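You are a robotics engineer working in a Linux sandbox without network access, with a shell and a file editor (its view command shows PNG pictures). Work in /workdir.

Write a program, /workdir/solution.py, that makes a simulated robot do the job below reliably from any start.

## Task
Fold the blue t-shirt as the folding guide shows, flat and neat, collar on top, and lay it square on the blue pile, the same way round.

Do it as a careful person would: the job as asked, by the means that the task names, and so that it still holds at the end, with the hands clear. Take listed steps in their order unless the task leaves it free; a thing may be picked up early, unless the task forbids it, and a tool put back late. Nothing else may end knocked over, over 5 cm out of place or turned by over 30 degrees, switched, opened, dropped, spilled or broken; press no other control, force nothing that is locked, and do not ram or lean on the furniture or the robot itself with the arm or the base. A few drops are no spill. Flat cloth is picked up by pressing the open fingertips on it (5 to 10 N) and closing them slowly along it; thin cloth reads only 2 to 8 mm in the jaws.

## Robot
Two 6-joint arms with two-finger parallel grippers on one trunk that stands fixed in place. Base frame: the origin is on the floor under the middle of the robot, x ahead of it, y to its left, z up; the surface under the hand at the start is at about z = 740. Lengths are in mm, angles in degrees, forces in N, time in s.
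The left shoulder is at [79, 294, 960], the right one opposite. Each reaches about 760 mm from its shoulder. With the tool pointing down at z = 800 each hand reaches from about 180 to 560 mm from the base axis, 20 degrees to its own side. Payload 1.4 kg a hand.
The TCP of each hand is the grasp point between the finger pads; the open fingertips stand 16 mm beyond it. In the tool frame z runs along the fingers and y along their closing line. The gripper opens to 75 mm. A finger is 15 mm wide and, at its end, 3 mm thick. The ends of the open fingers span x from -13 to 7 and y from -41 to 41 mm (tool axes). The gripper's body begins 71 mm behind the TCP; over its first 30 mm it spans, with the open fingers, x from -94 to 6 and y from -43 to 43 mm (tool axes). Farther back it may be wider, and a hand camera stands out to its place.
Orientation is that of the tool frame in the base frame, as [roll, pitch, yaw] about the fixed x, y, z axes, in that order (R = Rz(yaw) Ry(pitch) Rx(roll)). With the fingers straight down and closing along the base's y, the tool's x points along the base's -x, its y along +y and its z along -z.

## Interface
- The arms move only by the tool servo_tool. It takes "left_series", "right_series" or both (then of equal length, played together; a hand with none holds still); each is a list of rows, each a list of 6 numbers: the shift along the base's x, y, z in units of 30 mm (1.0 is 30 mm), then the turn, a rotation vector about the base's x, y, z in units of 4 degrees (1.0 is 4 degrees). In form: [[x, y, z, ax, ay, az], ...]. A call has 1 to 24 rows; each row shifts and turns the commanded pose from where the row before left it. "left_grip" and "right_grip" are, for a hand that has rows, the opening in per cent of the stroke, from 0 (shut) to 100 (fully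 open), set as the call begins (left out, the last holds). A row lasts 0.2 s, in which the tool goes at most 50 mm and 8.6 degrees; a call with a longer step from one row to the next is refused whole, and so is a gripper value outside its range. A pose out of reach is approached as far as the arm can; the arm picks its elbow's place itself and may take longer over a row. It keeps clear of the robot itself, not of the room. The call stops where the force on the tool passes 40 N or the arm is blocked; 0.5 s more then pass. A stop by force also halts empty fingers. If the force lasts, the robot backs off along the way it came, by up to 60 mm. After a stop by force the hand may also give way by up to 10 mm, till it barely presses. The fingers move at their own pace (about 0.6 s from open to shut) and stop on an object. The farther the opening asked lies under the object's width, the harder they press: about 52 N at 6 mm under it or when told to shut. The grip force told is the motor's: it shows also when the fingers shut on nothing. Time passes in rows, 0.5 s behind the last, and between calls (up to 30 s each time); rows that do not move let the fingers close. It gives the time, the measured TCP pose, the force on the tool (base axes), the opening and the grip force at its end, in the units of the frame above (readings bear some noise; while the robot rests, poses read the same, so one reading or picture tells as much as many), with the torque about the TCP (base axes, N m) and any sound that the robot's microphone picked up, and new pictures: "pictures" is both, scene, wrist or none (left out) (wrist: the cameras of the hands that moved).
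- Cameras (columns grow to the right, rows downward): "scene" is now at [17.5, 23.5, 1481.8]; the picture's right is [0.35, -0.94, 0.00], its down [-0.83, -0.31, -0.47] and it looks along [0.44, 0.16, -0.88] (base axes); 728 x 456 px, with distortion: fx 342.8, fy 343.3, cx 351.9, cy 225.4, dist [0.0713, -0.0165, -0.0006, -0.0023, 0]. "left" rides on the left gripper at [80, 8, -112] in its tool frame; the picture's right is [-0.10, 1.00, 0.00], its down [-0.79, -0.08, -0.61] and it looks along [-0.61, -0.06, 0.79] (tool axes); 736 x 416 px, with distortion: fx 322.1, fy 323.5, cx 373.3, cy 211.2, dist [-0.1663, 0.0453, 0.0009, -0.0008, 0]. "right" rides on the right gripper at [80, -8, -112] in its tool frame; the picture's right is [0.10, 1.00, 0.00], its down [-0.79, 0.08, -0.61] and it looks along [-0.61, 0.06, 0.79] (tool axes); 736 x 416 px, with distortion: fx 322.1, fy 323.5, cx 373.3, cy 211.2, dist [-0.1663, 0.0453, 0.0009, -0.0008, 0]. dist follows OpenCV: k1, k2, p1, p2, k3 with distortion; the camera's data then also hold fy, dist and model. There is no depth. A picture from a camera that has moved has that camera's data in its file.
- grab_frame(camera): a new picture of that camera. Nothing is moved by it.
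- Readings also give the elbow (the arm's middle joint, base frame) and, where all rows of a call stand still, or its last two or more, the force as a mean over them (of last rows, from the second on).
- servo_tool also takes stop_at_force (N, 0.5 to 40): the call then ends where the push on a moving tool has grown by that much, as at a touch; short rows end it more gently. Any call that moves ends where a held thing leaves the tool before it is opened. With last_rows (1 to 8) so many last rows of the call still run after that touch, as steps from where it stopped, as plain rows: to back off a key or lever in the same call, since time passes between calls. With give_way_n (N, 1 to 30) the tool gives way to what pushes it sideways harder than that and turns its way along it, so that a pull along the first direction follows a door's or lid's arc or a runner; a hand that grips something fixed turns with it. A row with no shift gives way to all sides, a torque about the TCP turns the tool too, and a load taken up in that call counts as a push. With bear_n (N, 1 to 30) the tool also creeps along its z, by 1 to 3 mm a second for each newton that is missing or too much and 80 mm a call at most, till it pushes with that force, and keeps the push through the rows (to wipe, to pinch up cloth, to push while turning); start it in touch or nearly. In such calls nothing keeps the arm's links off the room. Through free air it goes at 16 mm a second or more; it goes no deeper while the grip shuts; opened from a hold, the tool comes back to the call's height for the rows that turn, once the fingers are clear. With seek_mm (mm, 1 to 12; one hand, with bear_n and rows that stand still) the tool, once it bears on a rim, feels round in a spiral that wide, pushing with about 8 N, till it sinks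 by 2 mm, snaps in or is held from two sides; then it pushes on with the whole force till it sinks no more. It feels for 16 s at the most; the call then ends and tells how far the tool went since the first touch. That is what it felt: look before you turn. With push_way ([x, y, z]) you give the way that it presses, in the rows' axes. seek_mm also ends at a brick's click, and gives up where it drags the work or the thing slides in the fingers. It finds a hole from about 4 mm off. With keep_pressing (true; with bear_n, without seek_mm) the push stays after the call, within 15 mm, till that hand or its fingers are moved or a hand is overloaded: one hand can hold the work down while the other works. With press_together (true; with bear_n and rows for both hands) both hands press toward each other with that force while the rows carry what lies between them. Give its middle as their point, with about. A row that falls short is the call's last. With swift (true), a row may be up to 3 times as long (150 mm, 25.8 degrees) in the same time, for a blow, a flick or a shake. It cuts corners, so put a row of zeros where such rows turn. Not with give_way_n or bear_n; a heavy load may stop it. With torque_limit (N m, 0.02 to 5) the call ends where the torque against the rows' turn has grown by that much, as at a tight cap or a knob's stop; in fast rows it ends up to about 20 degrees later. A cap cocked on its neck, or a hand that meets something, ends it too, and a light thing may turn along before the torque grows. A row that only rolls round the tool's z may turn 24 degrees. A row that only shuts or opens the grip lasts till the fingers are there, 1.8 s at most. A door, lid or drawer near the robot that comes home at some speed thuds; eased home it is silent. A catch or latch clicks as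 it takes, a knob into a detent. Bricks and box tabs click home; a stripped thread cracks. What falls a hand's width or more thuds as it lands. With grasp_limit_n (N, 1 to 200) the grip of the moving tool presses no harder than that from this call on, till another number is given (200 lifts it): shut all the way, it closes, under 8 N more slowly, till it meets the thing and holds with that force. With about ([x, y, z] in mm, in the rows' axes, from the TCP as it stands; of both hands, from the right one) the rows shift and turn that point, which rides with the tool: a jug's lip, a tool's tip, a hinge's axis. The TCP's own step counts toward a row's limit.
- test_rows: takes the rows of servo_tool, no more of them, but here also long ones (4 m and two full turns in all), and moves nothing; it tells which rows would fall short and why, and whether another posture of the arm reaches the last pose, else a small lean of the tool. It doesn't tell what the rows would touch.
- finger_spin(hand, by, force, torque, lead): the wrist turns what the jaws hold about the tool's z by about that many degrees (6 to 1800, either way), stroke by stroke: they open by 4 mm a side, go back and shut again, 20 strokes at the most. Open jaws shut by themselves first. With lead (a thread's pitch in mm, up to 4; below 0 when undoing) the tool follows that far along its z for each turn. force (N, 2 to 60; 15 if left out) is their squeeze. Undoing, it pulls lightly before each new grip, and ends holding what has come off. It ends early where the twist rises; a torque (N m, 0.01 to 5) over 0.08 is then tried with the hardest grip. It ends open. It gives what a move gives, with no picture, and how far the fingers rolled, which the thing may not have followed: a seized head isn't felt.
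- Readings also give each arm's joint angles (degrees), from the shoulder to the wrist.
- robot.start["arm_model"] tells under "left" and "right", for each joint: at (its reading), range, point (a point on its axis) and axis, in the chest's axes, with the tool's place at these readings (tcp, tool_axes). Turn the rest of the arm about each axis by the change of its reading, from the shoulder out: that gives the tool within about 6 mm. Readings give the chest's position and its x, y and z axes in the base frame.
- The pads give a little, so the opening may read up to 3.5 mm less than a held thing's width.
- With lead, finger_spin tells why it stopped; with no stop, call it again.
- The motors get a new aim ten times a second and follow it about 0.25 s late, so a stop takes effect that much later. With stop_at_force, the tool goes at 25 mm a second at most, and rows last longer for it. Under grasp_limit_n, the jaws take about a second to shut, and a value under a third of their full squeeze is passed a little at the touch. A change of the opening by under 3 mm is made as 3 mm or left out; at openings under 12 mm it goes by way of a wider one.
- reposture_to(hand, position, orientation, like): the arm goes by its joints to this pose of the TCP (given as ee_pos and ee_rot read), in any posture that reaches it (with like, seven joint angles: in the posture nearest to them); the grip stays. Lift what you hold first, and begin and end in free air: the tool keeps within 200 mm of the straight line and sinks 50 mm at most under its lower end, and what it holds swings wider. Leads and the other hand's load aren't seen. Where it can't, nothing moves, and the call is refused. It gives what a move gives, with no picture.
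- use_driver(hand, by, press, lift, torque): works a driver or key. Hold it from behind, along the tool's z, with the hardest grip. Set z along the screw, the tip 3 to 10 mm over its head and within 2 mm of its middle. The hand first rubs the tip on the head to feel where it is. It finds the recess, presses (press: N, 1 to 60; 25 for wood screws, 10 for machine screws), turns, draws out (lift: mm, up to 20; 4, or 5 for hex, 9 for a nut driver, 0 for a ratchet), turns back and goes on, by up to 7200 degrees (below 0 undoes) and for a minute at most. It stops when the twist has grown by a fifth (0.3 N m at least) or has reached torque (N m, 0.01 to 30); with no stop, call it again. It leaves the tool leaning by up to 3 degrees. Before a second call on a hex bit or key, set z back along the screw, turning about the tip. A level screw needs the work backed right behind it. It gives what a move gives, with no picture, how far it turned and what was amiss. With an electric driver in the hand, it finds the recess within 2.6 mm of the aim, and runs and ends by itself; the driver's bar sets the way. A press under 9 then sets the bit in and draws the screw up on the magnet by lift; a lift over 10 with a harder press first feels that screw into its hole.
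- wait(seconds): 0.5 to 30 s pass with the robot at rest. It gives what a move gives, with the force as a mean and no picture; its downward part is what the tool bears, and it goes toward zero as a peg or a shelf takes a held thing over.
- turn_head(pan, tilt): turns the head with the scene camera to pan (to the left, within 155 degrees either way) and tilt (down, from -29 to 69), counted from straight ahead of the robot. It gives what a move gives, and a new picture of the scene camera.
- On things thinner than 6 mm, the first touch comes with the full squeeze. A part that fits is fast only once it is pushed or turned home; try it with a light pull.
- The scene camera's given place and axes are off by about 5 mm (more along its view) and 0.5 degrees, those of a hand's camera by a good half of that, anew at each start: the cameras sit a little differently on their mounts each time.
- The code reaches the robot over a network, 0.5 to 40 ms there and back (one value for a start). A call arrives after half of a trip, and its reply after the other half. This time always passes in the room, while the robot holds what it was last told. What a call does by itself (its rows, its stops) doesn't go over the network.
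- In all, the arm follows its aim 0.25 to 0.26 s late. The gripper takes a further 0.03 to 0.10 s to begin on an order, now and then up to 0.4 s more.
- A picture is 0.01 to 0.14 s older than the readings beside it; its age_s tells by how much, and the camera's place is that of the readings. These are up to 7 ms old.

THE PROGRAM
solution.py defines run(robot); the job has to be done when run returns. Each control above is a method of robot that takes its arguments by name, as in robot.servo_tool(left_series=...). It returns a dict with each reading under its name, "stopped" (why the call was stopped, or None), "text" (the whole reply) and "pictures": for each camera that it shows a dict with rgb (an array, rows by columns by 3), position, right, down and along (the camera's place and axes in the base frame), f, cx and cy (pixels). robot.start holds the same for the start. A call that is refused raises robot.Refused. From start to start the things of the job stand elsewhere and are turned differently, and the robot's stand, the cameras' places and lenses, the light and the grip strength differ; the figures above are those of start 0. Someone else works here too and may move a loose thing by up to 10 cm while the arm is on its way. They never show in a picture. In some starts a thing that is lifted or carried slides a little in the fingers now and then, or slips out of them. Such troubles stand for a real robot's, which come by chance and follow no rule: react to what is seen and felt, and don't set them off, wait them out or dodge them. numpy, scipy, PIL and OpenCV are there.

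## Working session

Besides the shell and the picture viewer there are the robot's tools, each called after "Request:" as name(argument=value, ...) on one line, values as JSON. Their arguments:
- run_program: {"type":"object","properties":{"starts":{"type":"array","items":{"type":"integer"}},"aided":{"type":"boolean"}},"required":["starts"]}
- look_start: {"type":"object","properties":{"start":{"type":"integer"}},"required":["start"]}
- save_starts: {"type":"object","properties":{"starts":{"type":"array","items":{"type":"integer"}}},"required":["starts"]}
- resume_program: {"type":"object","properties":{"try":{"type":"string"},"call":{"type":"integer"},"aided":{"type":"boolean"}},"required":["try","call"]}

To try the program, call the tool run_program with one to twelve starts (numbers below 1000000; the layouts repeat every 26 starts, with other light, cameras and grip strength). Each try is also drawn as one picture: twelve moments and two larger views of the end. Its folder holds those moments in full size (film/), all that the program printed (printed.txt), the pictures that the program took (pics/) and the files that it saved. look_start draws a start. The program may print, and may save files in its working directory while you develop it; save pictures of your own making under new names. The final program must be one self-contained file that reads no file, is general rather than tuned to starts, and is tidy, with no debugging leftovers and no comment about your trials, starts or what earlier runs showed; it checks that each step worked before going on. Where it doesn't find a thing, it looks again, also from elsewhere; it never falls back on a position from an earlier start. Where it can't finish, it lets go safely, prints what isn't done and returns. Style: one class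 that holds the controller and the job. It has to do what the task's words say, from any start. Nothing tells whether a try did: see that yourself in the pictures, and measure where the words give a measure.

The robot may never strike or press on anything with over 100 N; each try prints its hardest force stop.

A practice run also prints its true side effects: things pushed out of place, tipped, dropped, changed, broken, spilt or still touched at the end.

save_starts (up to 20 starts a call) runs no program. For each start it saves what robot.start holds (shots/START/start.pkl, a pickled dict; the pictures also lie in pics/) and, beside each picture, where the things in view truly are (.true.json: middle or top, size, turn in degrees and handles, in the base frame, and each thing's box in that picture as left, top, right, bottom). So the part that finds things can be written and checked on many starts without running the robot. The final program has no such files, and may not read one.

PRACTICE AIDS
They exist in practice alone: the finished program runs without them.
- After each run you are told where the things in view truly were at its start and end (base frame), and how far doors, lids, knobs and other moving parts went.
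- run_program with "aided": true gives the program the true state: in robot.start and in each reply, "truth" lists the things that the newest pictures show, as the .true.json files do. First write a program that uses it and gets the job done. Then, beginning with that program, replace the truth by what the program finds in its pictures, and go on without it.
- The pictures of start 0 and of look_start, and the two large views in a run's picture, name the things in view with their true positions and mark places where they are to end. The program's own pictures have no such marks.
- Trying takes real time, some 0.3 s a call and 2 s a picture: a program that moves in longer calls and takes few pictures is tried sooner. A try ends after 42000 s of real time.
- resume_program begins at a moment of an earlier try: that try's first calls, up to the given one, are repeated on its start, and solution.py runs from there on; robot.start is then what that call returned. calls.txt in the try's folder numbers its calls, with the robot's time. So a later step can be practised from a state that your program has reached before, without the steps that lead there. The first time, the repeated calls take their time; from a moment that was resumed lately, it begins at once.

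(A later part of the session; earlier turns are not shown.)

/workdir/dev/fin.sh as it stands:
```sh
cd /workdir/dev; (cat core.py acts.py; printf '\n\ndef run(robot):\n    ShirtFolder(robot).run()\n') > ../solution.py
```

```bash
cd /workdir/dev; cat core.py
```

```text
"""Folds the blue t-shirt as the guide shows and lays it on the blue pile.

Points on the table are complex numbers x + iy (mm). A frame is a pair (origin, heading): in the shirt's frame the real
part runs from the hem to the collar and the imaginary part to the left. Heights count from the table.
"""
from types import SimpleNamespace

import cv2
import numpy as np
from scipy.optimize import least_squares
from scipy.spatial import cKDTree
from scipy.spatial.transform import Rotation

TABLE = 740.0
FINGERTIP = 16.0                                    # beyond the TCP
NEAREST = 208.0                                     # the least x at which a hand works clear of the robot's base
HEM_X = 218.0                                       # the least x at which the hem can be taken
PILE_X = 310.0                                      # the least x at which the laid shirt keeps clear of that base
HANDS = ('left', 'right')
SIDE = {'left': 1, 'right': -1}
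SHOULDER = {'left': 60 + 300j, 'right': 60 - 300j}
JOINTS = [0, 1, 3, 4, 5, 6]                         # the third of the seven readings is no joint
CAMERA = np.array([80, 0, -112])                    # the parts of a hand that stand out most, in the tool's frame
WRIST = np.array([-44, 0, -130])

# The left half of the spread shirt, from the hem's corner round the sleeve to the middle of the collar.
BODY = [165j, 261 + 165j, 250 + 204j, 333 + 256j, 342 + 253j, 394 + 166j]
COLLAR = [429 + 78j, 444 + 54j, 433 + 28j, 430]
# The left half of a folded shirt, from its middle.
FOLDED = [-115, -113 + 80j, -100 + 89j, 84 + 89j, 104 + 51j, 93 + 26j, 90]
PILE_HEIGHT = 60.0
PACKET = 222 + 182j                                 # the folded shirt's length and width
PIVOT = -22 + 7j                                    # where on it a hand takes all its layers along best
HEM_CREASE = 83                                     # the aims for the side folds, from the shirt's middle line
SLEEVE_CREASE = 91
PRINT_LEAD = 20                                     # how much nearer to the collar its print lies than on the pile
LAID_END = -90                                      # where the hands end on the pile, from its middle
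HEM_END = 367                                       # where the hands end with the hem, from where it lay


class Failed(Exception):
    """A step that could not be done."""


def turn(degrees):
    return np.exp(1j * np.radians(degrees))


def unit(z):
    return z / abs(z)


def out_of(frame, points):
    return frame[0] + frame[1] * points


def into(frame, points):
    return (points - frame[0]) / frame[1]


def close_to(frame, other, slack):
    return abs(frame[0] - other[0]) < slack and abs(np.angle(frame[1] / other[1], deg=True)) < slack / 2


def xy(points):
    return np.stack([np.real(points), np.imag(points)], -1)


def lifted(points, height):
    return np.stack(np.broadcast_arrays(np.real(points), np.imag(points), TABLE + height), -1)


def ring(left, right):
    return np.r_[left, np.conj(right)[::-1]]


def along(polygon, step=1.0):
    """Points all round a closed polygon."""
    return np.concatenate([np.linspace(a, b, max(1, int(abs(b - a) / step)), endpoint=False)
                           for a, b in zip(polygon, np.roll(polygon, -1))])


def disc(radius):
    return cv2.getStructuringElement(cv2.MORPH_ELLIPSE, (2 * int(round(radius)) + 1,) * 2)


def pose(tip, height, heading, lean=0j):
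    """The TCP's pose with the fingertips at a place. The fingers close across the heading; lean tells where to and by
    how many degrees they point away from straight down."""
    rotation = (Rotation.from_rotvec([np.imag(lean), -np.real(lean), 0], degrees=True)
                * Rotation.from_rotvec([0, 0, np.angle(heading)])).as_matrix() @ np.diag([-1.0, 1.0, -1.0])
    return lifted(tip, height) - FINGERTIP * rotation[:, 2], rotation


def parts(position, rotation):
    """The tip, height, heading and lean of a pose."""
    tip, fingers = position + FINGERTIP * rotation[:, 2], rotation[:, 2]
    lean = np.degrees(np.arctan2(np.hypot(*fingers[:2]), -fingers[2])) * np.exp(1j * np.arctan2(fingers[1], fingers[0]))
    roll = pose(0j, 0, 1, lean)[1].T @ rotation
    return complex(*tip[:2]), tip[2] - TABLE, complex(roll[0, 0], -roll[1, 0]), lean


class ShirtFolder:
    def __init__(self, robot):
        self.robot = robot
        self.state = robot.start
        self.offset = {hand: np.zeros(3) for hand in HANDS}     # a hand's reading less its place as the head sees it
        self.aim = {hand: self.measured(hand) for hand in HANDS}
        self.arms = {hand: {key: np.array(value) for key, value in robot.start['arm_model'][hand].items()}
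                     for hand in HANDS}
        self.chest = np.array([0.0, 0.0, robot.start['chest position'][2]])
        self.scene = self.shirt = self.packet = self.pile = None
        self.home = None                            # the pile's own place, once it has been moved
        self.pile_height = PILE_HEIGHT
        self.uppermost = 0j, 1                      # the frame of the pile's uppermost shirt in the pile's frame
        self.halves = {1: BODY, -1: BODY}           # each half's outline; None while it is being folded

    # ---- the arms' geometry ----

    def forward(self, hand, angles):
        """The tool's position and rotation, and a point on and the direction of each joint's axis."""
        arm = self.arms[hand]
        rotation, shift, points, axes = np.eye(3), self.chest - self.offset[hand], [], []
        turns = Rotation.from_rotvec(arm['axis'][JOINTS] * (angles - arm['at'][JOINTS])[:, None], degrees=True)
        for point, axis, step in zip(arm['point'][JOINTS], arm['axis'][JOINTS], turns.as_matrix()):
            points.append(rotation @ point + shift)
            axes.append(rotation @ axis)
            shift = shift + rotation @ (point - step @ point)
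            rotation = rotation @ step
        return rotation @ arm['tcp'] + shift, rotation @ arm['tool_axes'].T, np.array(points), np.array(axes)

    def solve(self, hand, poses):
        """The joint angles at the last of these poses, or None if one of them is out of easy reach."""
        low, high = self.arms[hand]['range'][JOINTS].T + np.array([[3], [-3]])
        low[2] = 20
        bearing = np.angle(complex(*poses[0][0][:2]) - SHOULDER[hand], deg=True)
        angles = np.array([-SIDE[hand] * bearing, 40, 100, 40, 90, 0])
        for position, rotation in poses:
            for _ in range(25):
                p, r, points, axes = self.forward(hand, angles)
                error = np.r_[position - p, 200 * Rotation.from_matrix(rotation @ r.T).as_rotvec()]
                if np.linalg.norm(error) < 0.5:
                    break
                jacobian = np.vstack([np.cross(axes, p - points).T, 200 * axes.T])
                step = np.degrees(np.linalg.solve(jacobian.T @ jacobian + 100 * np.eye(6), jacobian.T @ error))
                angles = np.clip(angles + step * min(1, 25 / np.abs(step).max()), low, high)
            else:
                return None
        return angles

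    def swing(self, hand, goal, start=None, steps=4):
        """Poses that lead evenly, by the joints, to a goal, from a start or else from where the hand is."""
        a, b = self.solve(hand, [start or self.aim[hand]]), self.solve(hand, [goal])
        if a is None or b is None:
            return [goal] * steps
        return [self.forward(hand, a + (b - a) * i / steps)[:2] for i in range(1, steps)] + [goal]

    def easy(self, hand, tip, height, heading, lean=0j):
        """That pose, leaning or else turned away from the shoulder as much more as the arm's reach asks for."""
        outward = unit(tip - SHOULDER[hand])
        sense = np.sign((outward / heading).imag)
        for extra in range(0, 81, 5):
            for stance in (heading, lean + extra * outward), (heading * turn(sense * min(extra, 30)), lean):
                if self.solve(hand, [pose(tip + 10 * outward, height, *stance)]) is not None:
                    return pose(tip, height, *stance)
        return pose(tip, height, heading, lean)

    # ---- motion ----

    def measured(self, hand):
        return (self.state[hand + '_ee_pos'] - self.offset[hand],
                Rotation.from_euler('xyz', self.state[hand + '_ee_rot'], degrees=True).as_matrix())

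    def lag(self, hand):
        return self.measured(hand)[0] - self.aim[hand][0]

    def correct(self, hand, error):
        self.offset[hand] = self.offset[hand] + error
        self.aim[hand] = self.aim[hand][0] - error, self.aim[hand][1]

    def holds(self, hands, least=0.9):
        return all(least < self.state[hand + '_gripper_width'] < 9.5 for hand in hands)

    def shifted(self, hand, shift=0j, rise=0):
        return self.aim[hand][0] + np.r_[xy(shift), rise], self.aim[hand][1]

    def move(self, paths, speed=245, rest=0, opening=None, pictures='none', **options):
        """Leads the hands through their poses together. Tells whether they got to the end."""
        rows, aim = {hand: [] for hand in paths}, dict(self.aim)
        for goals in zip(*paths.values()):
            steps = [np.r_[p - aim[hand][0], Rotation.from_matrix(r @ aim[hand][1].T).as_rotvec(degrees=True)]
                     for hand, (p, r) in zip(paths, goals)]
            seconds = max(max(np.linalg.norm(s[:3]) / speed, np.linalg.norm(s[3:]) / 42) for s in steps)
            count = max(1, int(np.ceil(seconds / 0.2)))
            for hand, step, goal in zip(paths, steps, goals):
                rows[hand] += [list(step / count / [30, 30, 30, 4, 4, 4])] * count
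                aim[hand] = goal
        if opening is not None:
            options.update({hand + '_grip': opening / 0.75 for hand in paths})
        rows = {hand + '_series': series + [[0] * 6] * rest for hand, series in rows.items()}
        total = len(next(iter(rows.values())))
        for first in range(0, total, 24):
            self.servo(pictures=pictures if first + 24 >= total else 'none', **options,
                       **{name: series[first:first + 24] for name, series in rows.items()})
            if self.state['stopped'] or 'out of reach' in self.state['text']:
                self.aim.update({hand: self.measured(hand) for hand in paths})
                return False
        self.aim = aim
        return True

    def servo(self, **arguments):
        self.state = self.robot.servo_tool(**arguments)

    def stay(self, hands, rows, **options):
        return self.move({hand: [self.aim[hand]] for hand in hands}, rest=rows - 1, **options)

    def park(self, hands=HANDS):
        """Takes the hands up and aside, out of the head's view of the work; singly, if they are in each other's way."""
        places = {'left': pose(260 + 470j, 194, turn(20)), 'right': pose(200 - 600j, 194, turn(-30))}
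        for group in [hands] + [[hand] for hand in hands[::-1]] + [hands]:
            paths = {}
            for hand in group:
                tip, height, heading, lean = parts(*self.aim[hand])
                up = self.easy(hand, tip, max(height, 130), heading, lean)
                paths[hand] = [up] + self.swing(hand, places[hand], up)
            if self.move(paths) and len(group) == len(hands):
                self.aim.update({hand: self.measured(hand) for hand in hands if np.linalg.norm(self.lag(hand)[:2]) > 7})
                return
        raise Failed('an arm cannot be taken aside')

    # ---- seeing ----

    @staticmethod
    def project(picture, points):
        rays = points - picture['position']
        depth = np.maximum(rays @ picture['along'], 1e-3)
        x, y = rays @ picture['right'] / depth, rays @ picture['down'] / depth
        k1, k2, p1, p2, k3 = picture['dist']
        r2 = x * x + y * y
        gain = 1 + r2 * (k1 + r2 * (k2 + r2 * k3))
        column = picture['f'] * (x * gain + 2 * p1 * x * y + p2 * (r2 + 2 * x * x)) + picture['cx']
        row = picture['fy'] * (y * gain + p1 * (r2 + 2 * y * y) + 2 * p2 * x * y) + picture['cy']
        return [np.where(r2 < 3, value, -1e4).astype(np.float32) for value in (column, row)]

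    def view(self, picture, height, corner=120 - 760j, size=760 + 1320j, grain=1.5):
        """A picture laid onto a level plane, with masks of blue cloth and bare table and the edge between them."""
        def blueness(image):
            return (image[..., 2] - image[..., 0]) / (image.sum(-1) + 15)

        grid = corner + np.arange(0, size.real, grain)[:, None] + 1j * np.arange(0, size.imag, grain)
        column, row = self.project(picture, lifted(grid, height))
        image = cv2.GaussianBlur(picture['rgb'].astype(np.float32), (0, 0), 0.7)
        counts, levels = np.histogram(blueness(image), np.arange(0.11, 0.4, 0.01))
        cloth_level = levels[counts.argmax()] + 0.005 if counts.max() > 300 else 0.2
        inside = (column > 1) & (row > 1) & (column < image.shape[1] - 2) & (row < image.shape[0] - 2)
        image = cv2.remap(image, column, row, cv2.INTER_LINEAR)
        blue, light = blueness(image) - cloth_level, image.mean(-1)
        core = cv2.morphologyEx(np.uint8((blue > -0.11) & inside), cv2.MORPH_OPEN, disc(3 / grain))
        table = cv2.morphologyEx(np.uint8((blue < -0.285) & inside & (light > 35)), cv2.MORPH_OPEN, disc(2 / grain))
        cloth = np.uint8(blue > -0.21) & cv2.dilate(core, disc(4 / grain))
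        rim = (cloth > cv2.erode(cloth, disc(1))) & (cv2.dilate(table, disc(6 / grain)) > 0)
        return SimpleNamespace(picture=picture, height=height, corner=corner, grain=grain, grid=grid, blue=blue,
                               light=light, cloth=cloth, table=table, edge=grid[rim])

    @staticmethod
    def fill(view, polygon):
        mask = np.zeros(view.cloth.shape, np.uint8)
        return cv2.fillPoly(mask, [np.int32(np.round(xy((polygon - view.corner) / view.grain)[:, ::-1]))], 1)

    @staticmethod
    def sample(view, image, points):
        index = np.float32(xy(np.atleast_2d(points - view.corner) / view.grain))
        return cv2.remap(np.float32(image), index[..., 1], index[..., 0], cv2.INTER_LINEAR)

    @staticmethod
    def fit(edge, model, frame, reaches=(20, 12, 8, 5)):
        """Moves a frame till its model lies on the edge. Also gives the share of the model that has edge on it."""
        def moved(x):
            return frame[0] + complex(x[0], x[1]), frame[1] * turn(x[2] / 4)

        tree, x = cKDTree(xy(model)), np.zeros(3)
        for reach in reaches:
            near = edge[tree.query(xy(into(moved(x), edge)))[0] < reach]
            if len(near) < 20:
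                return frame, 0.0
            x = least_squares(lambda x: np.r_[tree.query(xy(into(moved(x), near)))[0], 0.03 * x], x,
                              loss='soft_l1', f_scale=2, max_nfev=20).x
        return moved(x), np.mean(cKDTree(xy(into(moved(x), edge))).query(xy(model))[0] < 4)

    def search(self, view, outline, known, headings):
        """The frame in which an outline covers cloth best. known tells which places round the outline count."""
        grain, reach = 4 * view.grain, 340
        size, middle = int(reach / grain), complex(outline.real.max() + outline.real.min()) / 2
        image = cv2.copyMakeBorder((np.float32(view.cloth) - view.table)[::4, ::4], *[size] * 4, cv2.BORDER_CONSTANT)
        steps = np.arange(-size, size + 1) * grain
        best = (-np.inf, None)
        for heading in headings:
            shape = np.zeros((2 * size + 1,) * 2, np.uint8)
            cv2.fillPoly(shape, [np.int32(np.round(xy((outline - middle) * heading / grain)[:, ::-1])) + size], 1)
            places = (steps[:, None] + 1j * steps) / heading + middle
            weight = (2.0 * shape - cv2.dilate(shape, disc(4))) * known(places)
            _, score, _, (j, i) = cv2.minMaxLoc(cv2.matchTemplate(image, np.float32(weight), cv2.TM_CCORR))
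            if score > best[0]:
                best = score, (view.corner + grain * complex(i, j) - middle * heading, heading)
        return best[1]

    def find_print(self, view):
        """The frame of a folded shirt that lies face up, from the white words and the yellow bar under them."""
        solid = cv2.morphologyEx(view.cloth, cv2.MORPH_CLOSE, disc(20 / view.grain))
        marks = np.uint8(view.blue < -0.12) & cv2.erode(solid, disc(12 / view.grain))
        count, labels = cv2.connectedComponents(cv2.dilate(marks, disc(10 / view.grain)))
        best = (0, None)
        headings = self.pile[1] * turn(np.arange(-60, 61, 3)) if self.pile else turn(np.arange(-180, 180, 3))
        for label in range(1, count):
            mark = (labels == label) & (marks > 0)
            points = view.grid[mark]
            if not 900 < len(points) * view.grain ** 2 < 6000:
                continue
            if best[1] is None and self.pile_height > PILE_HEIGHT and abs(points.mean() - self.pile[0]) < 100:
                ahead = into(self.pile, points).real        # by the upper word, should a ridge hide the bar
                best = 0, (points[ahead > ahead.max() - 30], self.pile[1], 13)
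            blue = view.blue[mark]
            for heading in headings:
                local = into((points.mean(), heading), points)
                bar = local.real < np.percentile(local.real, 1) + 10
                score = bar.sum() * (blue[bar].mean() < blue[~bar].mean() + 0.03)
                if 65 < np.ptp(local.imag[bar]) < 105 and 50 < np.ptp(local.real) < 90 and score > best[0]:
                    best = score, (points[bar], heading, 65)
        if best[1] is None:
            return None
        line, heading, to_middle = best[1]
        heading = heading * np.sqrt(unit(-np.sum(((line - line.mean()) / heading) ** 2)))
        return line.mean() + (to_middle - 5j) * heading, heading

    def pile_mask(self, view):
        """What the pile hides in a view."""
        eye = view.picture['position'] - [0, 0, TABLE]
        foot, outline = complex(*eye[:2]), out_of(self.pile, ring(FOLDED, FOLDED))
        rings = [foot + (outline - foot) * (eye[2] - view.height) / max(eye[2] - height, 10)
                 for height in (0, self.pile_height)]
        hull = cv2.convexHull(np.float32(xy(np.concatenate(rings))))[:, 0]
        return cv2.dilate(self.fill(view, hull[:, 0] + 1j * hull[:, 1]), disc(14 / view.grain))

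    def look(self, height=3):
        """A new view of the table from the head, with the pile blanked out. Tells whether the pile was seen."""
        picture = self.robot.grab_frame(camera='scene')['pictures']['scene']
        seen = self.find_print(self.view(picture, self.pile_height, grain=2))
        if seen:
            self.pile = out_of(seen, into(self.uppermost, 0)), seen[1] / self.uppermost[1]
        view = self.scene = self.view(picture, height)
        if self.pile:
            pile = self.pile_mask(view)
            view.bare = view.cloth & (1 - pile)
            view.edge = view.edge[self.sample(view, pile, view.edge)[0] == 0]
        return seen is not None

    def table_edge(self):
        """The x of the table's near edge."""
        table = (self.scene.table > 0) & (abs(self.scene.grid.imag) < 350)
        bright = self.scene.light > 0.7 * np.median(self.scene.light[table])
        return np.percentile(self.scene.grid.real[table & bright], 0.5)

    def find_shirt(self):
        """Finds the shirt's frame in the newest view, by those parts of its outline that are known."""
        def known(points):
            return np.all([(side * points.imag < 60) | (half is not None) for side, half in self.halves.items()], 0)

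        outline = ring(*[list(self.halves[side] or [90j]) + COLLAR for side in (1, -1)])
        model = along(outline)
        model, share = model[known(model)], 0
        if self.shirt:
            frame, share = self.fit(self.scene.edge, model, self.shirt)
        if share < 0.7:
            headings = self.shirt[1] * turn(np.arange(-36, 37, 6)) if self.shirt else turn(np.arange(-180, 180, 6))
            other, better = self.fit(self.scene.edge, model, self.search(self.scene, outline, known, headings))
            if better > share:
                frame, share = other, better
        if share > 0.4:
            self.shirt = frame
        return share

    def locate(self, hand, picture, point):
        """Matches a hand's picture with the head's round a point: the shift between them, and how well they agree."""
        def signed(view):
            return np.where(view.cloth, 1.0, -1.0 * cv2.dilate(view.table, disc(3)))

        size, slack = 60, 45
        near = self.view({**picture, 'position': picture['position'] - self.offset[hand]}, self.scene.height,
                         point - size * (1 + 1j), (2 * size + 0.5) * (1 + 1j), 1)
        bell = np.exp(-0.5 * (np.arange(-size, size + 1) / 30) ** 2)
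        patch = np.float32(signed(near) * (1 - self.pile_mask(near)) * np.outer(bell, bell))
        steps = np.arange(-size - slack, size + slack + 1)
        far = self.sample(self.scene, signed(self.scene), point + steps[:, None] + 1j * steps)
        shifts = np.arange(-slack, slack + 1)[:, None] + 1j * np.arange(-slack, slack + 1)
        scores = cv2.matchTemplate(cv2.GaussianBlur(far, (0, 0), 1.5), patch, cv2.TM_CCORR) - 0.3 * abs(shifts) ** 2
        return -shifts.flat[scores.argmax()], scores.max() / max(np.abs(patch).sum(), 500)
```

```bash
cd /workdir/dev; cat p12.py; cat devtail.py; cat score.py; cat p4.py
```

```text
class Exp(Dev):
    pause=True
    def peek(s,tag):
        r=s.robot.grab_frame(camera='scene'); T=r['truth']; t=[x for x in T if x['name']=='blue t-shirt']
        L,R=[s.measured(h)[0] for h in HANDS]; m=complex(*(L+R)[:2]/2); fr=(m,-1j*unit(complex(*(L-R)[:2])))
        def f(p): q=into(fr,complex(*p[:2])); return '%d,%d,%d'%(q.real,q.imag,p[2]-740)
        if t: t=t[0]; s.note('PEEK',tag,'h %d span %d'%((L+R)[2]/2-740,np.linalg.norm(L-R)),'| own',*map(f,t['own_corners']),'| neck',f(t['neck']),'| corners',*map(f,t['corners']))
        else: s.note('PEEK',tag,'unseen')
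    def take_fold(s):
        r=super().take_fold()
        pickle.dump({**{k:getattr(s,k) for k in ('offset','aim','shirt','packet','pile','home','pile_height','halves','uppermost')},'held':r,'scene':SimpleNamespace(picture=s.scene.picture)},open('held_%03d.pkl'%s.n,'wb'))
        s.peek('held'); s.on=True
        return r
    on=False
    def carry(s,half,way):
        if not s.on: return super().carry(half,way)
        for part in ([[w] for w in way] if s.pause and len(way)==5 else [way]):
            s.move(s.abreast(half,part),speed=150,pictures='wrist' if len(way)>1 else 'none'); s.peek('carry')
def run(robot):
    b=Exp(robot); b.put_pile_back=lambda:None; b.run()
import os, sys, time, pickle
ARM={'left': {'at': [30.26, 14.54, 0.0, 94.37, 71.42, 90.22, 29.86], 'range': [[-148.0, 173.0], [-88.0, 118.0], [0.0, 0.0], [2.0, 175.0], [-88.0, 88.0], [2.0, 178.0], [-118.0, 118.0]], 'point': [[60.0, 300.0, -40.9], [77.3, 289.9, 0.0], [77.3, 289.9, 0.0], [134.5, 256.5, 255.5], [351.5, 129.9, 232.9], [385.3, 110.2, 158.7], [351.0, 130.3, 123.6]], 'axis': [[0.0, 0.0, -1.0], [0.504, 0.8637, 0.0], [0.0, 0.0, 0.0], [0.504, 0.8637, 0.0], [0.504, 0.8637, 0.0], [0.8637, -0.504, -0.0057], [0.003, -0.0062, 1.0]], 'slides': [False, False, False, False, False, False, False], 'tcp': [306.6, 131.5, -7.2], 'tool_axes': [[-1.0, 0.0071, 0.003], [0.0071, 1.0, 0.0062], [-0.003, 0.0062, -1.0]]}, 'right': {'at': [16.27, 13.65, 0.0, 95.47, 70.62, 89.68, 15.95], 'range': [[-148.0, 173.0], [-88.0, 118.0], [0.0, 0.0], [2.0, 175.0], [-88.0, 88.0], [2.0, 178.0], [-118.0, 118.0]], 'point': [[60.0, -300.0, -40.9], [79.2, -294.4, 0.0], [79.2, -294.4, 0.0], [139.0, -276.9, 256.5], [380.1, -206.5, 233.0], [418.3, -195.4, 159.2], [380.5, -206.2, 123.7]], 'axis': [[0.0, 0.0, 1.0], [-0.2802, 0.9599, 0.0], [0.0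, 0.0, 0.0], [-0.2802, 0.9599, 0.0], [-0.2802, 0.9599, 0.0], [-0.9599, -0.2802, -0.0046], [0.0029, 0.0066, -1.0]], 'slides': [False, False, False, False, False, False, False], 'tcp': [336.9, -205.6, -7.4], 'tool_axes': [[-1.0, -0.0056, -0.0029], [-0.0057, 1.0, 0.0066], [0.0029, 0.0066, -1.0]]}}
class Dev(ShirtFolder):
    shots={}
    def __init__(s,robot):
        robot.start.setdefault('arm_model',ARM); robot.start.setdefault('chest position',[0,0,960])
        super().__init__(robot); s.T0=time.time(); s.f=open('log.txt','w'); s.n=0
        s.start=int(os.getcwd().split('start')[-1].split('_')[0]) if 'start' in os.getcwd() else -1; s.v=s.start//26; s.k=int(os.path.basename(os.getcwd())[:3]) if os.path.basename(os.getcwd())[:3].isdigit() else 0
        class P:
            Refused=robot.Refused
            def __getattr__(_,name):
                def call(**a):
                    r=getattr(robot,name)(**a); s.n+=1
                    if name=='grab_frame' and r.get('truth'):
                        T=r['truth']; t=[x for x in T if x['name']=='blue t-shirt']
                        s.note(s.n,'look',{k:v for k,v in (t[0] if t else {}).items() if k in('centre','top_z','corners','own_corners','neck')},'PILE',[(x['centre'][:2],x['yaw']) for x in T if x['name'].startswith('folded')])
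                    return r
                return call
        s.robot=P()
        for name in ('draw_near','fold_corner','fold_sleeve','fold_hem','turn_round','shift_pile','lay_on_pile'):
            def wrap(*a,name=name,f=getattr(s,name)):
                s.note('STAGE',name,'call',s.n,'real %.0f'%(time.time()-s.T0))
                pickle.dump({k:getattr(s,k) for k in ('offset','aim','shirt','packet','pile','home','pile_height','halves','uppermost')},open('state_%03d.pkl'%s.n,'wb'))
                return f(*a)
            setattr(s,name,wrap)
    def note(s,*a): print(*a,file=s.f,flush=True)
    def profile(s,side):
        r=s.rim(side); return [int(r.imag[abs(r.real-u)<3].max(initial=0)) for u in (10,50,100,150,200,250,300,350,400)]
    def fr(s,f): return '%d,%d %.0fdeg'%(f[0].real,f[0].imag,np.angle(f[1],deg=True)) if f else None
    def look(s,*a): r=super().look(*a); s.note('pile',s.fr(s.pile),r); return r
    def find_shirt(s):
        r=super().find_shirt(); s.note('shirt',s.fr(s.shirt),round(r,2),s.shirt and (s.profile(1),s.profile(-1))); return r
    def see_packet(s,h): super().see_packet(h); s.note('packet',s.fr(s.packet.frame),np.round(s.packet.size))
    def collar_miss(s,b): r=super().collar_miss(b); s.note('pile',s.fr(s.pile),'MISS',np.round(r)); return r
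    def see_strip(s,f,h):
        c=super().see_strip(f,h)
        if h>10:
            d=c.imag[abs(c.real+15)<25]; s.note('HEM left %.1f skew %.1f'%((d.max(initial=0)+d.min(initial=0))/2,sum(k*c.real[k*c.imag>45].min(initial=0) for k in (1,-1))))
        return c
    def probe(s,half,length):
        for a,l in s.probes:
            way=s.laying(length,-72,a,l); s.carry(half,way); s.note('PROBE',a,l); s.collar_miss(); s.carry(half,way[-2::-1])
    probes=()
    def put_pile_back(s):
        if s.side_view and s.pile_height>PILE_HEIGHT:
            s.side_view=False; h=-1j*s.pile[1]; g=s.easy('left',out_of(s.pile,160j),52,h,45*h)
            s.move({'left':s.swing('left',g)},opening=75,pictures='wrist'); s.park(['left'])
        super().put_pile_back()
    side_view=False
    def push(s,*p): r=super().push(*p); s.note('FELT',s.offset['right'].round(1),r); return r
    def pat(s):
        for x in (-85,-40):
            P=s.abreast(62,[(out_of(s.pile,x),s.pile[1],h,10) for h in (140,84)])
            if s.move({h:s.swing(h,P[h][0])+P[h][1:] for h in HANDS},opening=40) and s.touch(HANDS): s.stay(HANDS,8)
            s.move({h:P[h][:1] for h in HANDS})
        s.park(); s.note('PATTED'); s.look()
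    def plan_push(s,g,*a): r=super().plan_push(g,*a); s.note('plan',s.fr(r[1][-1]),'goal',s.fr(g)); return r
    def locate(s,h,*a):
        r=super().locate(h,*a); s.note('locate',h,r[0],round(r[1],2),'offset',s.offset[h].round(1)); return r
    def move(s,paths,**k):
        tag=sys._getframe(1).f_code.co_name
        if tag in('stay','press','carry'): tag=sys._getframe(2).f_code.co_name+'.'+tag
        if tag in s.shots: k['pictures']=s.shots[tag]
        ok=super().move(paths,**k); r=s.state
        for h in paths:
            p,R=s.measured(h)
            s.note(s.n,tag,h[0],'t',r['time_s'],p.round(1),'off',(p-paths[h][-1][0]).round(1),'F',r[h+'_ft_force'],'cop',s.cop(h),'w',r[h+'_gripper_width'],(r['stopped'] or '')[:110],r.get('sound') or '')
        for l in r['text'].split('\n'):
            if 'short' in l: s.note('   !',l)
        return ok
    def cop(s,h):
        p,R=s.measured(h); F=np.array(s.state[h+'_ft_force']); T=1000*np.array(s.state[h+'_wrist_torque'])-np.cross(16*R[:,2],F)
        return round(float((R.T@T)[0]/(R.T@F)[2])) if F[2]>4 else '-'
def inspect(b):
    Q=b.pile
    for back in (10,40,70):
        g=pose(out_of(Q,-back+0j),215,Q[1],(back-50)/2*Q[1])
        if b.solve('right',[g]) is not None: break
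    b.move({'right':b.swing('right',g)},opening=75,pictures='wrist')
def restore(b,f):
    d=pickle.load(open('/workdir/runs/'+f,'rb'))
    for k,v in d.items(): setattr(b,k,v)
    b.n=int(f[-7:-4])
"""score.py dirs: the true outline against the top slab, at each look from the laying on"""
import sys,numpy as np,ast
def sc(l):
    a,b=l.split(' look ')[1].split(' PILE '); t=ast.literal_eval(a); P=ast.literal_eval(b)
    if not t or not P: return 'unseen'
    o=complex(*P[0][0]); h=np.exp(1j*np.radians(P[0][1]+90))
    C=np.array([(complex(*c[:2])-o)/h for c in t['corners']]); m=C.mean()
    C=C[np.argsort(np.angle((C-m)))]  # near right, far right, far left, near left
    ax=(C[1]+C[2]-C[0]-C[3])/2; ay=(C[2]+C[3]-C[0]-C[1])/2
    n=((complex(*t['neck'][:2])-o)/h-m)/(ax/abs(ax))
    far=max(C.real.max(),((complex(*t['neck'][:2])-o)/h).real+9)-114.5; near=-114.5-C.real.min(); L=C.imag.max()-94.5; R=-94.5-C.imag.min(); ln=abs(ax)/2+n.real+9
    bad=max(abs(far),abs(near),abs(L),abs(R),abs(ln-225),abs(abs(ay)-185),abs(n.imag))
    return '%3dx%3d y %3d rot %3d far %3d near %3d L %3d R %3d neck %3d worst %2d top %d'%(ln,abs(ay),m.imag,np.angle(ax,deg=True),far,near,L,R,n.imag,bad,t['top_z'])
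if __name__=='__main__':
  al='-a' in sys.argv
  for d in [a for a in sys.argv[1:] if a[0]!='-']:
    T=open(d+'/log.txt').read()
    if 'STAGE lay_on_pile' not in T: print(d[-12:],'not laid'); continue
    L=[l for l in T.split('STAGE lay_on_pile')[1].split('\n') if ' look ' in l]
    for l in (L[1:] if al else L[-1:]): print(d[-12:],l.split()[0],sc(l))
def run(robot):
    b=Dev(robot); b.run(); b.note('UPPERMOST',np.round(b.uppermost[0]),round(np.angle(b.uppermost[1],deg=True)))
    if b.pile_height>PILE_HEIGHT: inspect(b)
```

```bash
cd /workdir/dev; sh fin.sh; python3 score.py ../runs/115_*; for d in ../runs/115_*; do echo == $d; grep "PEEK\|MISS" $d/log.txt | sed 's/| corners.*//' ; done
```

```text
115_start900 177 224x169 y   1 rot   2 far  -3 near   0 L   9 R  -2 neck   6 worst 15 top 844
115_start914 194 unseen
115_start923 202 unseen
115_start960 186 214x190 y  -1 rot   1 far  -6 near  -7 L   8 R   7 neck   3 worst 10 top 841
115_start961 171 unseen
115_start963 172 unseen
115_start966 197 unseen
115_start971 196 221x182 y   1 rot  -1 far  -2 near   3 L   0 R   2 neck  -4 worst  4 top 839
115_start974 179 unseen
115_start978 200 221x181 y  -6 rot   0 far  -2 near   8 L   0 R  11 neck  10 worst 11 top 840
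== ../runs/115_start900
PEEK held h 43 span 124 | own -153,-2,5 -148,-35,8 -106,43,6 -78,-43,25 | neck -187,-2,2 
PEEK carry h 327 span 133 | own -14,7,146 -19,-28,155 -1,41,175 -18,-38,221 | neck 3,21,109 
PEEK carry h 323 span 143 | own -19,5,152 -28,-18,155 -21,33,175 -13,-24,217 | neck -5,27,116 
PEEK carry h 323 span 147 | own -20,4,150 -27,-22,153 -18,34,172 -15,-25,215 | neck 0,28,113 
PEEK carry h 323 span 150 | own -22,6,151 -28,-20,154 -19,35,173 -17,-25,216 | neck 0,30,114 
PEEK carry h 324 span 154 | own -20,6,152 -29,-21,155 -18,35,174 -19,-25,216 | neck 1,31,115 
PEEK carry h 326 span 157 | own -10,11,154 -19,-18,157 -2,41,175 -19,-23,214 | neck 16,35,117 
PEEK carry h 249 span 157 | own -23,8,75 -35,-31,82 -13,36,94 -29,-28,137 | neck -4,24,38 
PEEK carry h 233 span 156 | own 15,9,64 -22,-39,64 15,35,76 -17,-38,103 | neck 35,13,22 
PEEK carry h 184 span 157 | own 79,16,67 36,-43,65 81,40,72 29,-41,74 | neck 105,13,18 
PEEK carry h 126 span 156 | own 125,18,68 88,-45,66 123,43,73 80,-41,73 | neck 168,20,43 
PEEK carry h 97 span 156 | own 140,20,68 103,-42,67 128,45,76 94,-39,75 | neck 182,21,62 
pile 302,-181 -3deg MISS [ 7. 13.  7.]
pile 302,-181 -3deg MISS [ 5. 12.  6.]
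pile 302,-181 -3deg MISS [-2.  8.  5.]
pile 302,-181 -3deg MISS [-5.  6.  3.]
pile 302,-181 -3deg MISS [-4.  6.  4.]
== ../runs/115_start914
PEEK held h 43 span 143 | own -186,20,6 -155,-41,7 -77,6,10 -79,-70,12 | neck -187,-14,-9 
PEEK carry h 330 span 155 | own -29,20,131 -34,-30,155 -14,11,214 -17,-61,194 | neck 3,-14,110 
PEEK carry h 329 span 150 | own -22,25,121 -14,-36,152 -8,12,196 -1,-48,165 | neck 11,-30,111 
PEEK carry h 252 span 147 | own -41,25,64 -23,-32,72 -18,16,117 -11,-43,83 | neck 10,-23,30 
PEEK carry h 236 span 144 | own 14,31,64 26,-28,69 9,21,102 24,-38,75 | neck 39,-19,18 
PEEK carry h 189 span 140 | own 76,32,64 82,-27,67 59,27,90 79,-34,71 | neck 103,-15,8 
PEEK carry h 128 span 137 | own 139,30,65 132,-25,68 102,27,88 127,-32,71 | neck 165,-13,29 
PEEK carry h 99 span 136 | own 161,23,69 148,-25,69 115,29,86 144,-32,73 | neck 188,-12,47 
pile 402,-191 8deg MISS [ 4.  3. -1.]
pile 402,-191 8deg MISS [ 5.  1. -1.]
pile 402,-191 8deg MISS [ 8. -0. -3.]
pile 402,-191 8deg MISS [ 5. -2. -5.]
pile 402,-191 8deg MISS [ 1. -1. -5.]
pile 402,-191 8deg MISS [ 1. -1. -5.]
pile 402,-191 8deg MISS [ 0. -0. -4.]
pile 402,-191 8deg MISS [ 1. -2. -4.]
== ../runs/115_start923
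PEEK held h 43 span 145 | own -148,-21,6 -147,-58,9 -83,-7,11 -81,-64,27 | neck -186,19,2 
PEEK carry h 329 span 158 | own -8,48,122 -27,-29,158 3,-13,189 -34,-59,208 | neck 19,3,105 
PEEK carry h 328 span 155 | own 15,33,110 1,-34,154 29,-26,180 -7,-64,189 | neck 50,-20,108 
PEEK carry h 252 span 154 | own -1,52,35 -4,-28,76 23,-22,99 -7,-55,97 | neck 36,-13,28 
PEEK carry h 235 span 151 | own 53,55,30 22,-29,64 43,-22,83 14,-54,76 | neck 62,-12,14 
PEEK carry h 191 span 148 | own 122,62,37 85,-27,64 97,-17,80 76,-50,63 | neck 124,-2,13 
PEEK carry h 127 span 144 | own 181,67,62 134,-25,68 133,-12,88 125,-49,68 | neck 187,2,40 
PEEK carry h 99 span 142 | own 197,73,69 144,-20,70 135,-8,93 134,-43,69 | neck 200,6,59 
pile 449,-207 9deg MISS [ 17. -10. -10.]
pile 449,-207 9deg MISS [ 7. -9. -5.]
pile 449,-207 9deg MISS [-0. -5. -2.]
pile 449,-207 9deg MISS [-1. -6. -3.]
pile 449,-207 9deg MISS [-2. -4. -3.]
pile 449,-207 9deg MISS [-1. -3. -2.]
== ../runs/115_start960
PEEK held h 42 span 151 | own -151,21,4 -157,-23,4 -78,44,8 -95,-51,9 | neck -166,1,2 
PEEK carry h 321 span 161 | own -3,39,148 -7,-34,129 15,47,196 4,-38,183 | neck 22,21,116 
PEEK carry h 319 span 167 | own -28,32,160 5,-32,130 -2,35,198 12,-27,190 | neck -3,11,127 
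PEEK carry h 318 span 171 | own -30,28,157 0,-38,131 -6,31,191 9,-33,190 | neck -1,6,124 
PEEK carry h 318 span 175 | own -25,29,155 -4,-40,131 -4,31,191 8,-37,191 | neck -2,7,123 
PEEK carry h 318 span 179 | own -23,28,154 0,-41,131 -4,30,192 10,-39,192 | neck 0,7,123 
PEEK carry h 318 span 182 | own -22,29,154 -2,-43,132 -4,31,193 9,-40,194 | neck 1,8,123 
PEEK carry h 243 span 181 | own -23,36,78 -5,-46,56 -6,33,116 4,-38,115 | neck -1,13,46 
PEEK carry h 226 span 182 | own 11,36,67 48,-47,52 9,28,94 22,-42,98 | neck 42,6,26 
PEEK carry h 179 span 180 | own 77,43,67 113,-43,55 62,33,79 66,-34,81 | neck 119,9,22 
PEEK carry h 124 span 181 | own 126,51,68 158,-43,68 108,38,79 104,-34,76 | neck 177,12,46 
PEEK carry h 93 span 181 | own 141,55,68 173,-43,71 121,41,80 122,-31,76 | neck 191,16,63 
PEEK carry h 93 span 184 | own 142,55,68 173,-43,71 121,40,80 122,-31,76 | neck 191,16,63 
pile 335,-199 -9deg MISS [ 8. 11.  5.]
pile 335,-199 -9deg MISS [2. 9. 2.]
pile 335,-199 -9deg MISS [-3.  6.  1.]
pile 335,-199 -9deg MISS [-5.  5.  0.]
pile 335,-199 -9deg MISS [-5.  4.  0.]
== ../runs/115_start961
PEEK held h 43 span 156 | own -171,6,5 -177,-13,4 -89,32,10 -113,-60,9 | neck -199,-11,2 
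PEEK carry h 334 span 165 | own -20,10,142 -36,-47,148 -5,28,211 -30,-65,187 | neck -1,-38,114 
PEEK carry h 332 span 165 | own -19,-6,136 -12,-53,148 0,23,205 -3,-69,189 | neck 31,-52,120 
PEEK carry h 255 span 162 | own -25,8,55 -23,-47,68 -3,30,124 -15,-62,105 | neck 19,-45,37 
PEEK carry h 239 span 159 | own 28,20,49 21,-53,65 10,34,109 10,-59,89 | neck 41,-40,25 
PEEK carry h 191 span 159 | own 96,20,51 81,-57,65 54,34,85 68,-61,81 | neck 95,-37,15 
PEEK carry h 128 span 156 | own 150,26,66 128,-53,71 95,37,83 111,-57,80 | neck 161,-32,32 
PEEK carry h 98 span 155 | own 165,28,67 142,-51,73 106,39,83 125,-55,80 | neck 182,-33,47 
pile 322,-193 4deg MISS [ 10. -14.  -9.]
pile 322,-193 4deg MISS [ 11. -13.  -6.]
pile 322,-193 4deg MISS [ 12. -10.  -4.]
pile 322,-193 4deg MISS [11. -9. -4.]
== ../runs/115_start963
PEEK held h 43 span 148 | own -165,21,6 -171,-15,4 -108,52,7 -54,41,21 | neck -195,-13,-2 
PEEK carry h 337 span 157 | own -11,14,154 -28,-42,151 12,35,190 -11,31,250 | neck -2,-26,112 
PEEK carry h 335 span 155 | own -10,9,154 4,-44,151 7,24,186 -7,27,237 | neck 27,-34,118 
PEEK carry h 259 span 153 | own -15,15,74 -2,-44,70 4,24,104 -10,31,154 | neck 21,-33,36 
PEEK carry h 241 span 153 | own 10,22,65 29,-49,61 3,22,83 -12,34,134 | neck 37,-34,19 
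PEEK carry h 197 span 149 | own 69,31,67 90,-44,63 55,32,71 -1,41,91 | neck 97,-26,12 
PEEK carry h 126 span 148 | own 131,33,68 143,-45,67 117,33,74 58,43,75 | neck 161,-27,21 
PEEK carry h 96 span 146 | own 149,35,68 152,-40,67 130,37,82 77,46,73 | neck 191,-21,40 
pile 437,-181 8deg MISS [ 5.  4. -2.]
pile 437,-181 8deg MISS [ 7.  2. -5.]
pile 437,-181 8deg MISS [10.  0. -7.]
pile 437,-181 8deg MISS [ 7. -1. -5.]
pile 437,-181 8deg MISS [ 3. -1. -2.]
pile 437,-181 8deg MISS [ 3. -1. -4.]
== ../runs/115_start966
PEEK held h 42 span 151 | own -159,16,5 -167,-53,11 -84,51,12 -81,-76,19 | neck -184,0,-2 
PEEK carry h 333 span 160 | own -10,20,133 -26,-55,144 14,41,202 -19,-74,200 | neck 13,-24,109 
PEEK carry h 330 span 160 | own -1,1,123 0,-61,140 28,25,197 10,-82,191 | neck 48,-46,112 
PEEK carry h 254 span 157 | own -7,4,46 -6,-64,64 20,27,118 4,-80,112 | neck 38,-47,33 
PEEK carry h 240 span 154 | own 49,17,44 42,-64,61 34,37,109 27,-71,95 | neck 57,-30,20 
PEEK carry h 193 span 149 | own 110,26,48 104,-58,61 69,43,92 79,-65,84 | neck 119,-17,17 
PEEK carry h 130 span 146 | own 168,24,59 150,-59,66 111,41,82 120,-67,83 | neck 175,-18,30 
PEEK carry h 101 span 144 | own 185,26,62 161,-59,69 122,43,80 130,-65,83 | neck 194,-20,41 
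pile 403,-195 2deg MISS [  1. -12. -11.]
pile 403,-195 2deg MISS [ 10. -13.  -6.]
pile 403,-195 2deg MISS [  4. -13.  -3.]
pile 403,-195 2deg MISS [  5. -10.  -2.]
pile 403,-195 2deg MISS [ 7. -7. -1.]
pile 403,-195 2deg MISS [ 6. -2.  0.]
pile 403,-195 2deg MISS [ 4. -1.  1.]
pile 403,-195 2deg MISS [ 5. -3.  1.]
== ../runs/115_start971
PEEK held h 42 span 143 | own -160,14,5 -153,-24,6 -77,38,12 -88,-52,12 | neck -180,-3,2 
PEEK carry h 329 span 152 | own -9,36,136 -34,-57,150 -2,44,211 -5,-49,199 | neck 12,2,112 
PEEK carry h 327 span 161 | own 0,16,134 -24,-63,150 9,41,209 5,-51,200 | neck 21,-6,114 
PEEK carry h 326 span 164 | own -5,11,132 -28,-66,151 5,39,205 0,-53,199 | neck 12,-11,112 
PEEK carry h 329 span 166 | own -8,23,136 -27,-60,150 4,47,209 -2,-46,198 | neck 12,0,115 
PEEK carry h 328 span 169 | own -5,20,134 -28,-62,150 5,43,205 -2,-49,198 | neck 9,-5,114 
PEEK carry h 252 span 167 | own -7,28,57 -38,-61,77 3,46,128 -9,-46,120 | neck 9,-2,37 
PEEK carry h 237 span 166 | own 37,43,52 -29,-55,64 13,50,110 -5,-36,97 | neck 36,2,27 
PEEK carry h 188 span 165 | own 103,46,53 33,-58,64 55,49,84 44,-31,75 | neck 108,1,23 
PEEK carry h 127 span 162 | own 154,51,68 97,-59,66 98,51,78 100,-31,74 | neck 169,8,41 
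PEEK carry h 96 span 162 | own 167,57,68 114,-62,75 107,55,76 116,-29,74 | neck 189,8,59 
pile 328,-190 -4deg MISS [8. 7. 3.]
pile 328,-190 -4deg MISS [8. 6. 1.]
pile 328,-190 -4deg MISS [-0.  3. -3.]
pile 328,-190 -4deg MISS [-0.  3. -2.]
== ../runs/115_start974
PEEK held h 42 span 143 | own -184,4,3 -188,-15,4 -102,70,13 -101,-44,16 | neck -200,-8,2 
PEEK carry h 325 span 155 | own -25,42,122 -33,-47,117 -9,58,196 -24,-33,179 | neck -4,1,115 
PEEK carry h 321 span 158 | own -19,45,123 -7,-47,111 -4,56,189 -4,-30,176 | neck 16,6,118 
PEEK carry h 322 span 161 | own -21,42,123 -10,-50,112 -7,54,187 -7,-31,176 | neck 9,4,117 
PEEK carry h 321 span 165 | own -24,43,122 -14,-51,112 -8,53,187 -9,-31,176 | neck 5,2,117 
PEEK carry h 322 span 168 | own -22,44,123 -15,-50,112 -9,53,188 -12,-30,177 | neck 2,3,118 
PEEK carry h 247 span 168 | own -26,54,45 -23,-59,37 -4,49,106 -18,-23,94 | neck 7,2,39 
PEEK carry h 229 span 166 | own 32,57,47 36,-67,30 23,48,90 13,-22,79 | neck 47,1,28 
PEEK carry h 182 span 165 | own 104,60,52 104,-66,37 75,48,85 68,-20,71 | neck 113,0,32 
PEEK carry h 124 span 164 | own 146,62,72 157,-66,66 104,48,82 105,-20,67 | neck 162,0,57 
PEEK carry h 94 span 164 | own 158,66,77 173,-67,72 115,51,80 121,-18,67 | neck 176,3,67 
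pile 404,-202 10deg MISS [ 12. -12.   3.]
pile 404,-202 10deg MISS [-2. -5.  6.]
pile 404,-202 10deg MISS [-3. -5.  6.]
pile 404,-202 10deg MISS [-3. -5.  5.]
pile 404,-202 10deg MISS [-3. -6.  2.]
pile 404,-202 10deg MISS [-4. -5.  2.]
== ../runs/115_start978
PEEK held h 42 span 143 | own -160,-15,5 -172,-38,6 -114,37,7 -98,-70,23 | neck -197,-16,2 
PEEK carry h 325 span 152 | own -24,5,147 -34,-60,129 0,14,168 -19,-80,197 | neck 2,-15,108 
PEEK carry h 324 span 159 | own -50,13,154 -32,-50,125 -7,25,166 -18,-62,194 | neck 0,6,113 
PEEK carry h 323 span 164 | own -52,13,152 -43,-55,125 -12,22,163 -23,-65,194 | neck -4,3,110 
PEEK carry h 322 span 169 | own -54,14,151 -44,-57,125 -14,21,162 -25,-66,194 | neck -8,1,109 
PEEK carry h 323 span 174 | own -53,16,151 -43,-58,126 -14,20,164 -25,-66,195 | neck -7,1,110 
PEEK carry h 324 span 177 | own -53,19,152 -42,-58,127 -15,20,166 -25,-67,196 | neck -9,0,111 
PEEK carry h 248 span 176 | own -47,19,72 -47,-65,64 -16,13,86 -30,-71,121 | neck -12,-7,33 
PEEK carry h 231 span 174 | own 1,24,70 2,-68,64 15,9,73 -6,-74,106 | neck 26,-12,20 
PEEK carry h 183 span 176 | own 64,28,68 64,-66,64 75,12,72 39,-72,85 | neck 93,-8,20 
PEEK carry h 125 span 177 | own 104,27,70 120,-71,67 112,11,74 72,-72,78 | neck 154,-8,47 
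PEEK carry h 95 span 175 | own 120,30,69 136,-74,73 121,11,76 87,-70,77 | neck 168,-8,64 
PEEK carry h 94 span 180 | own 120,30,69 135,-73,73 121,11,76 87,-70,77 | neck 168,-8,64 
pile 307,-177 -2deg MISS [ 6. -4.  3.]
pile 307,-177 -2deg MISS [ 0. -3.  4.]
pile 307,-177 -2deg MISS [-3. -2.  3.]
pile 307,-177 -2deg MISS [-2. -4.  3.]
```

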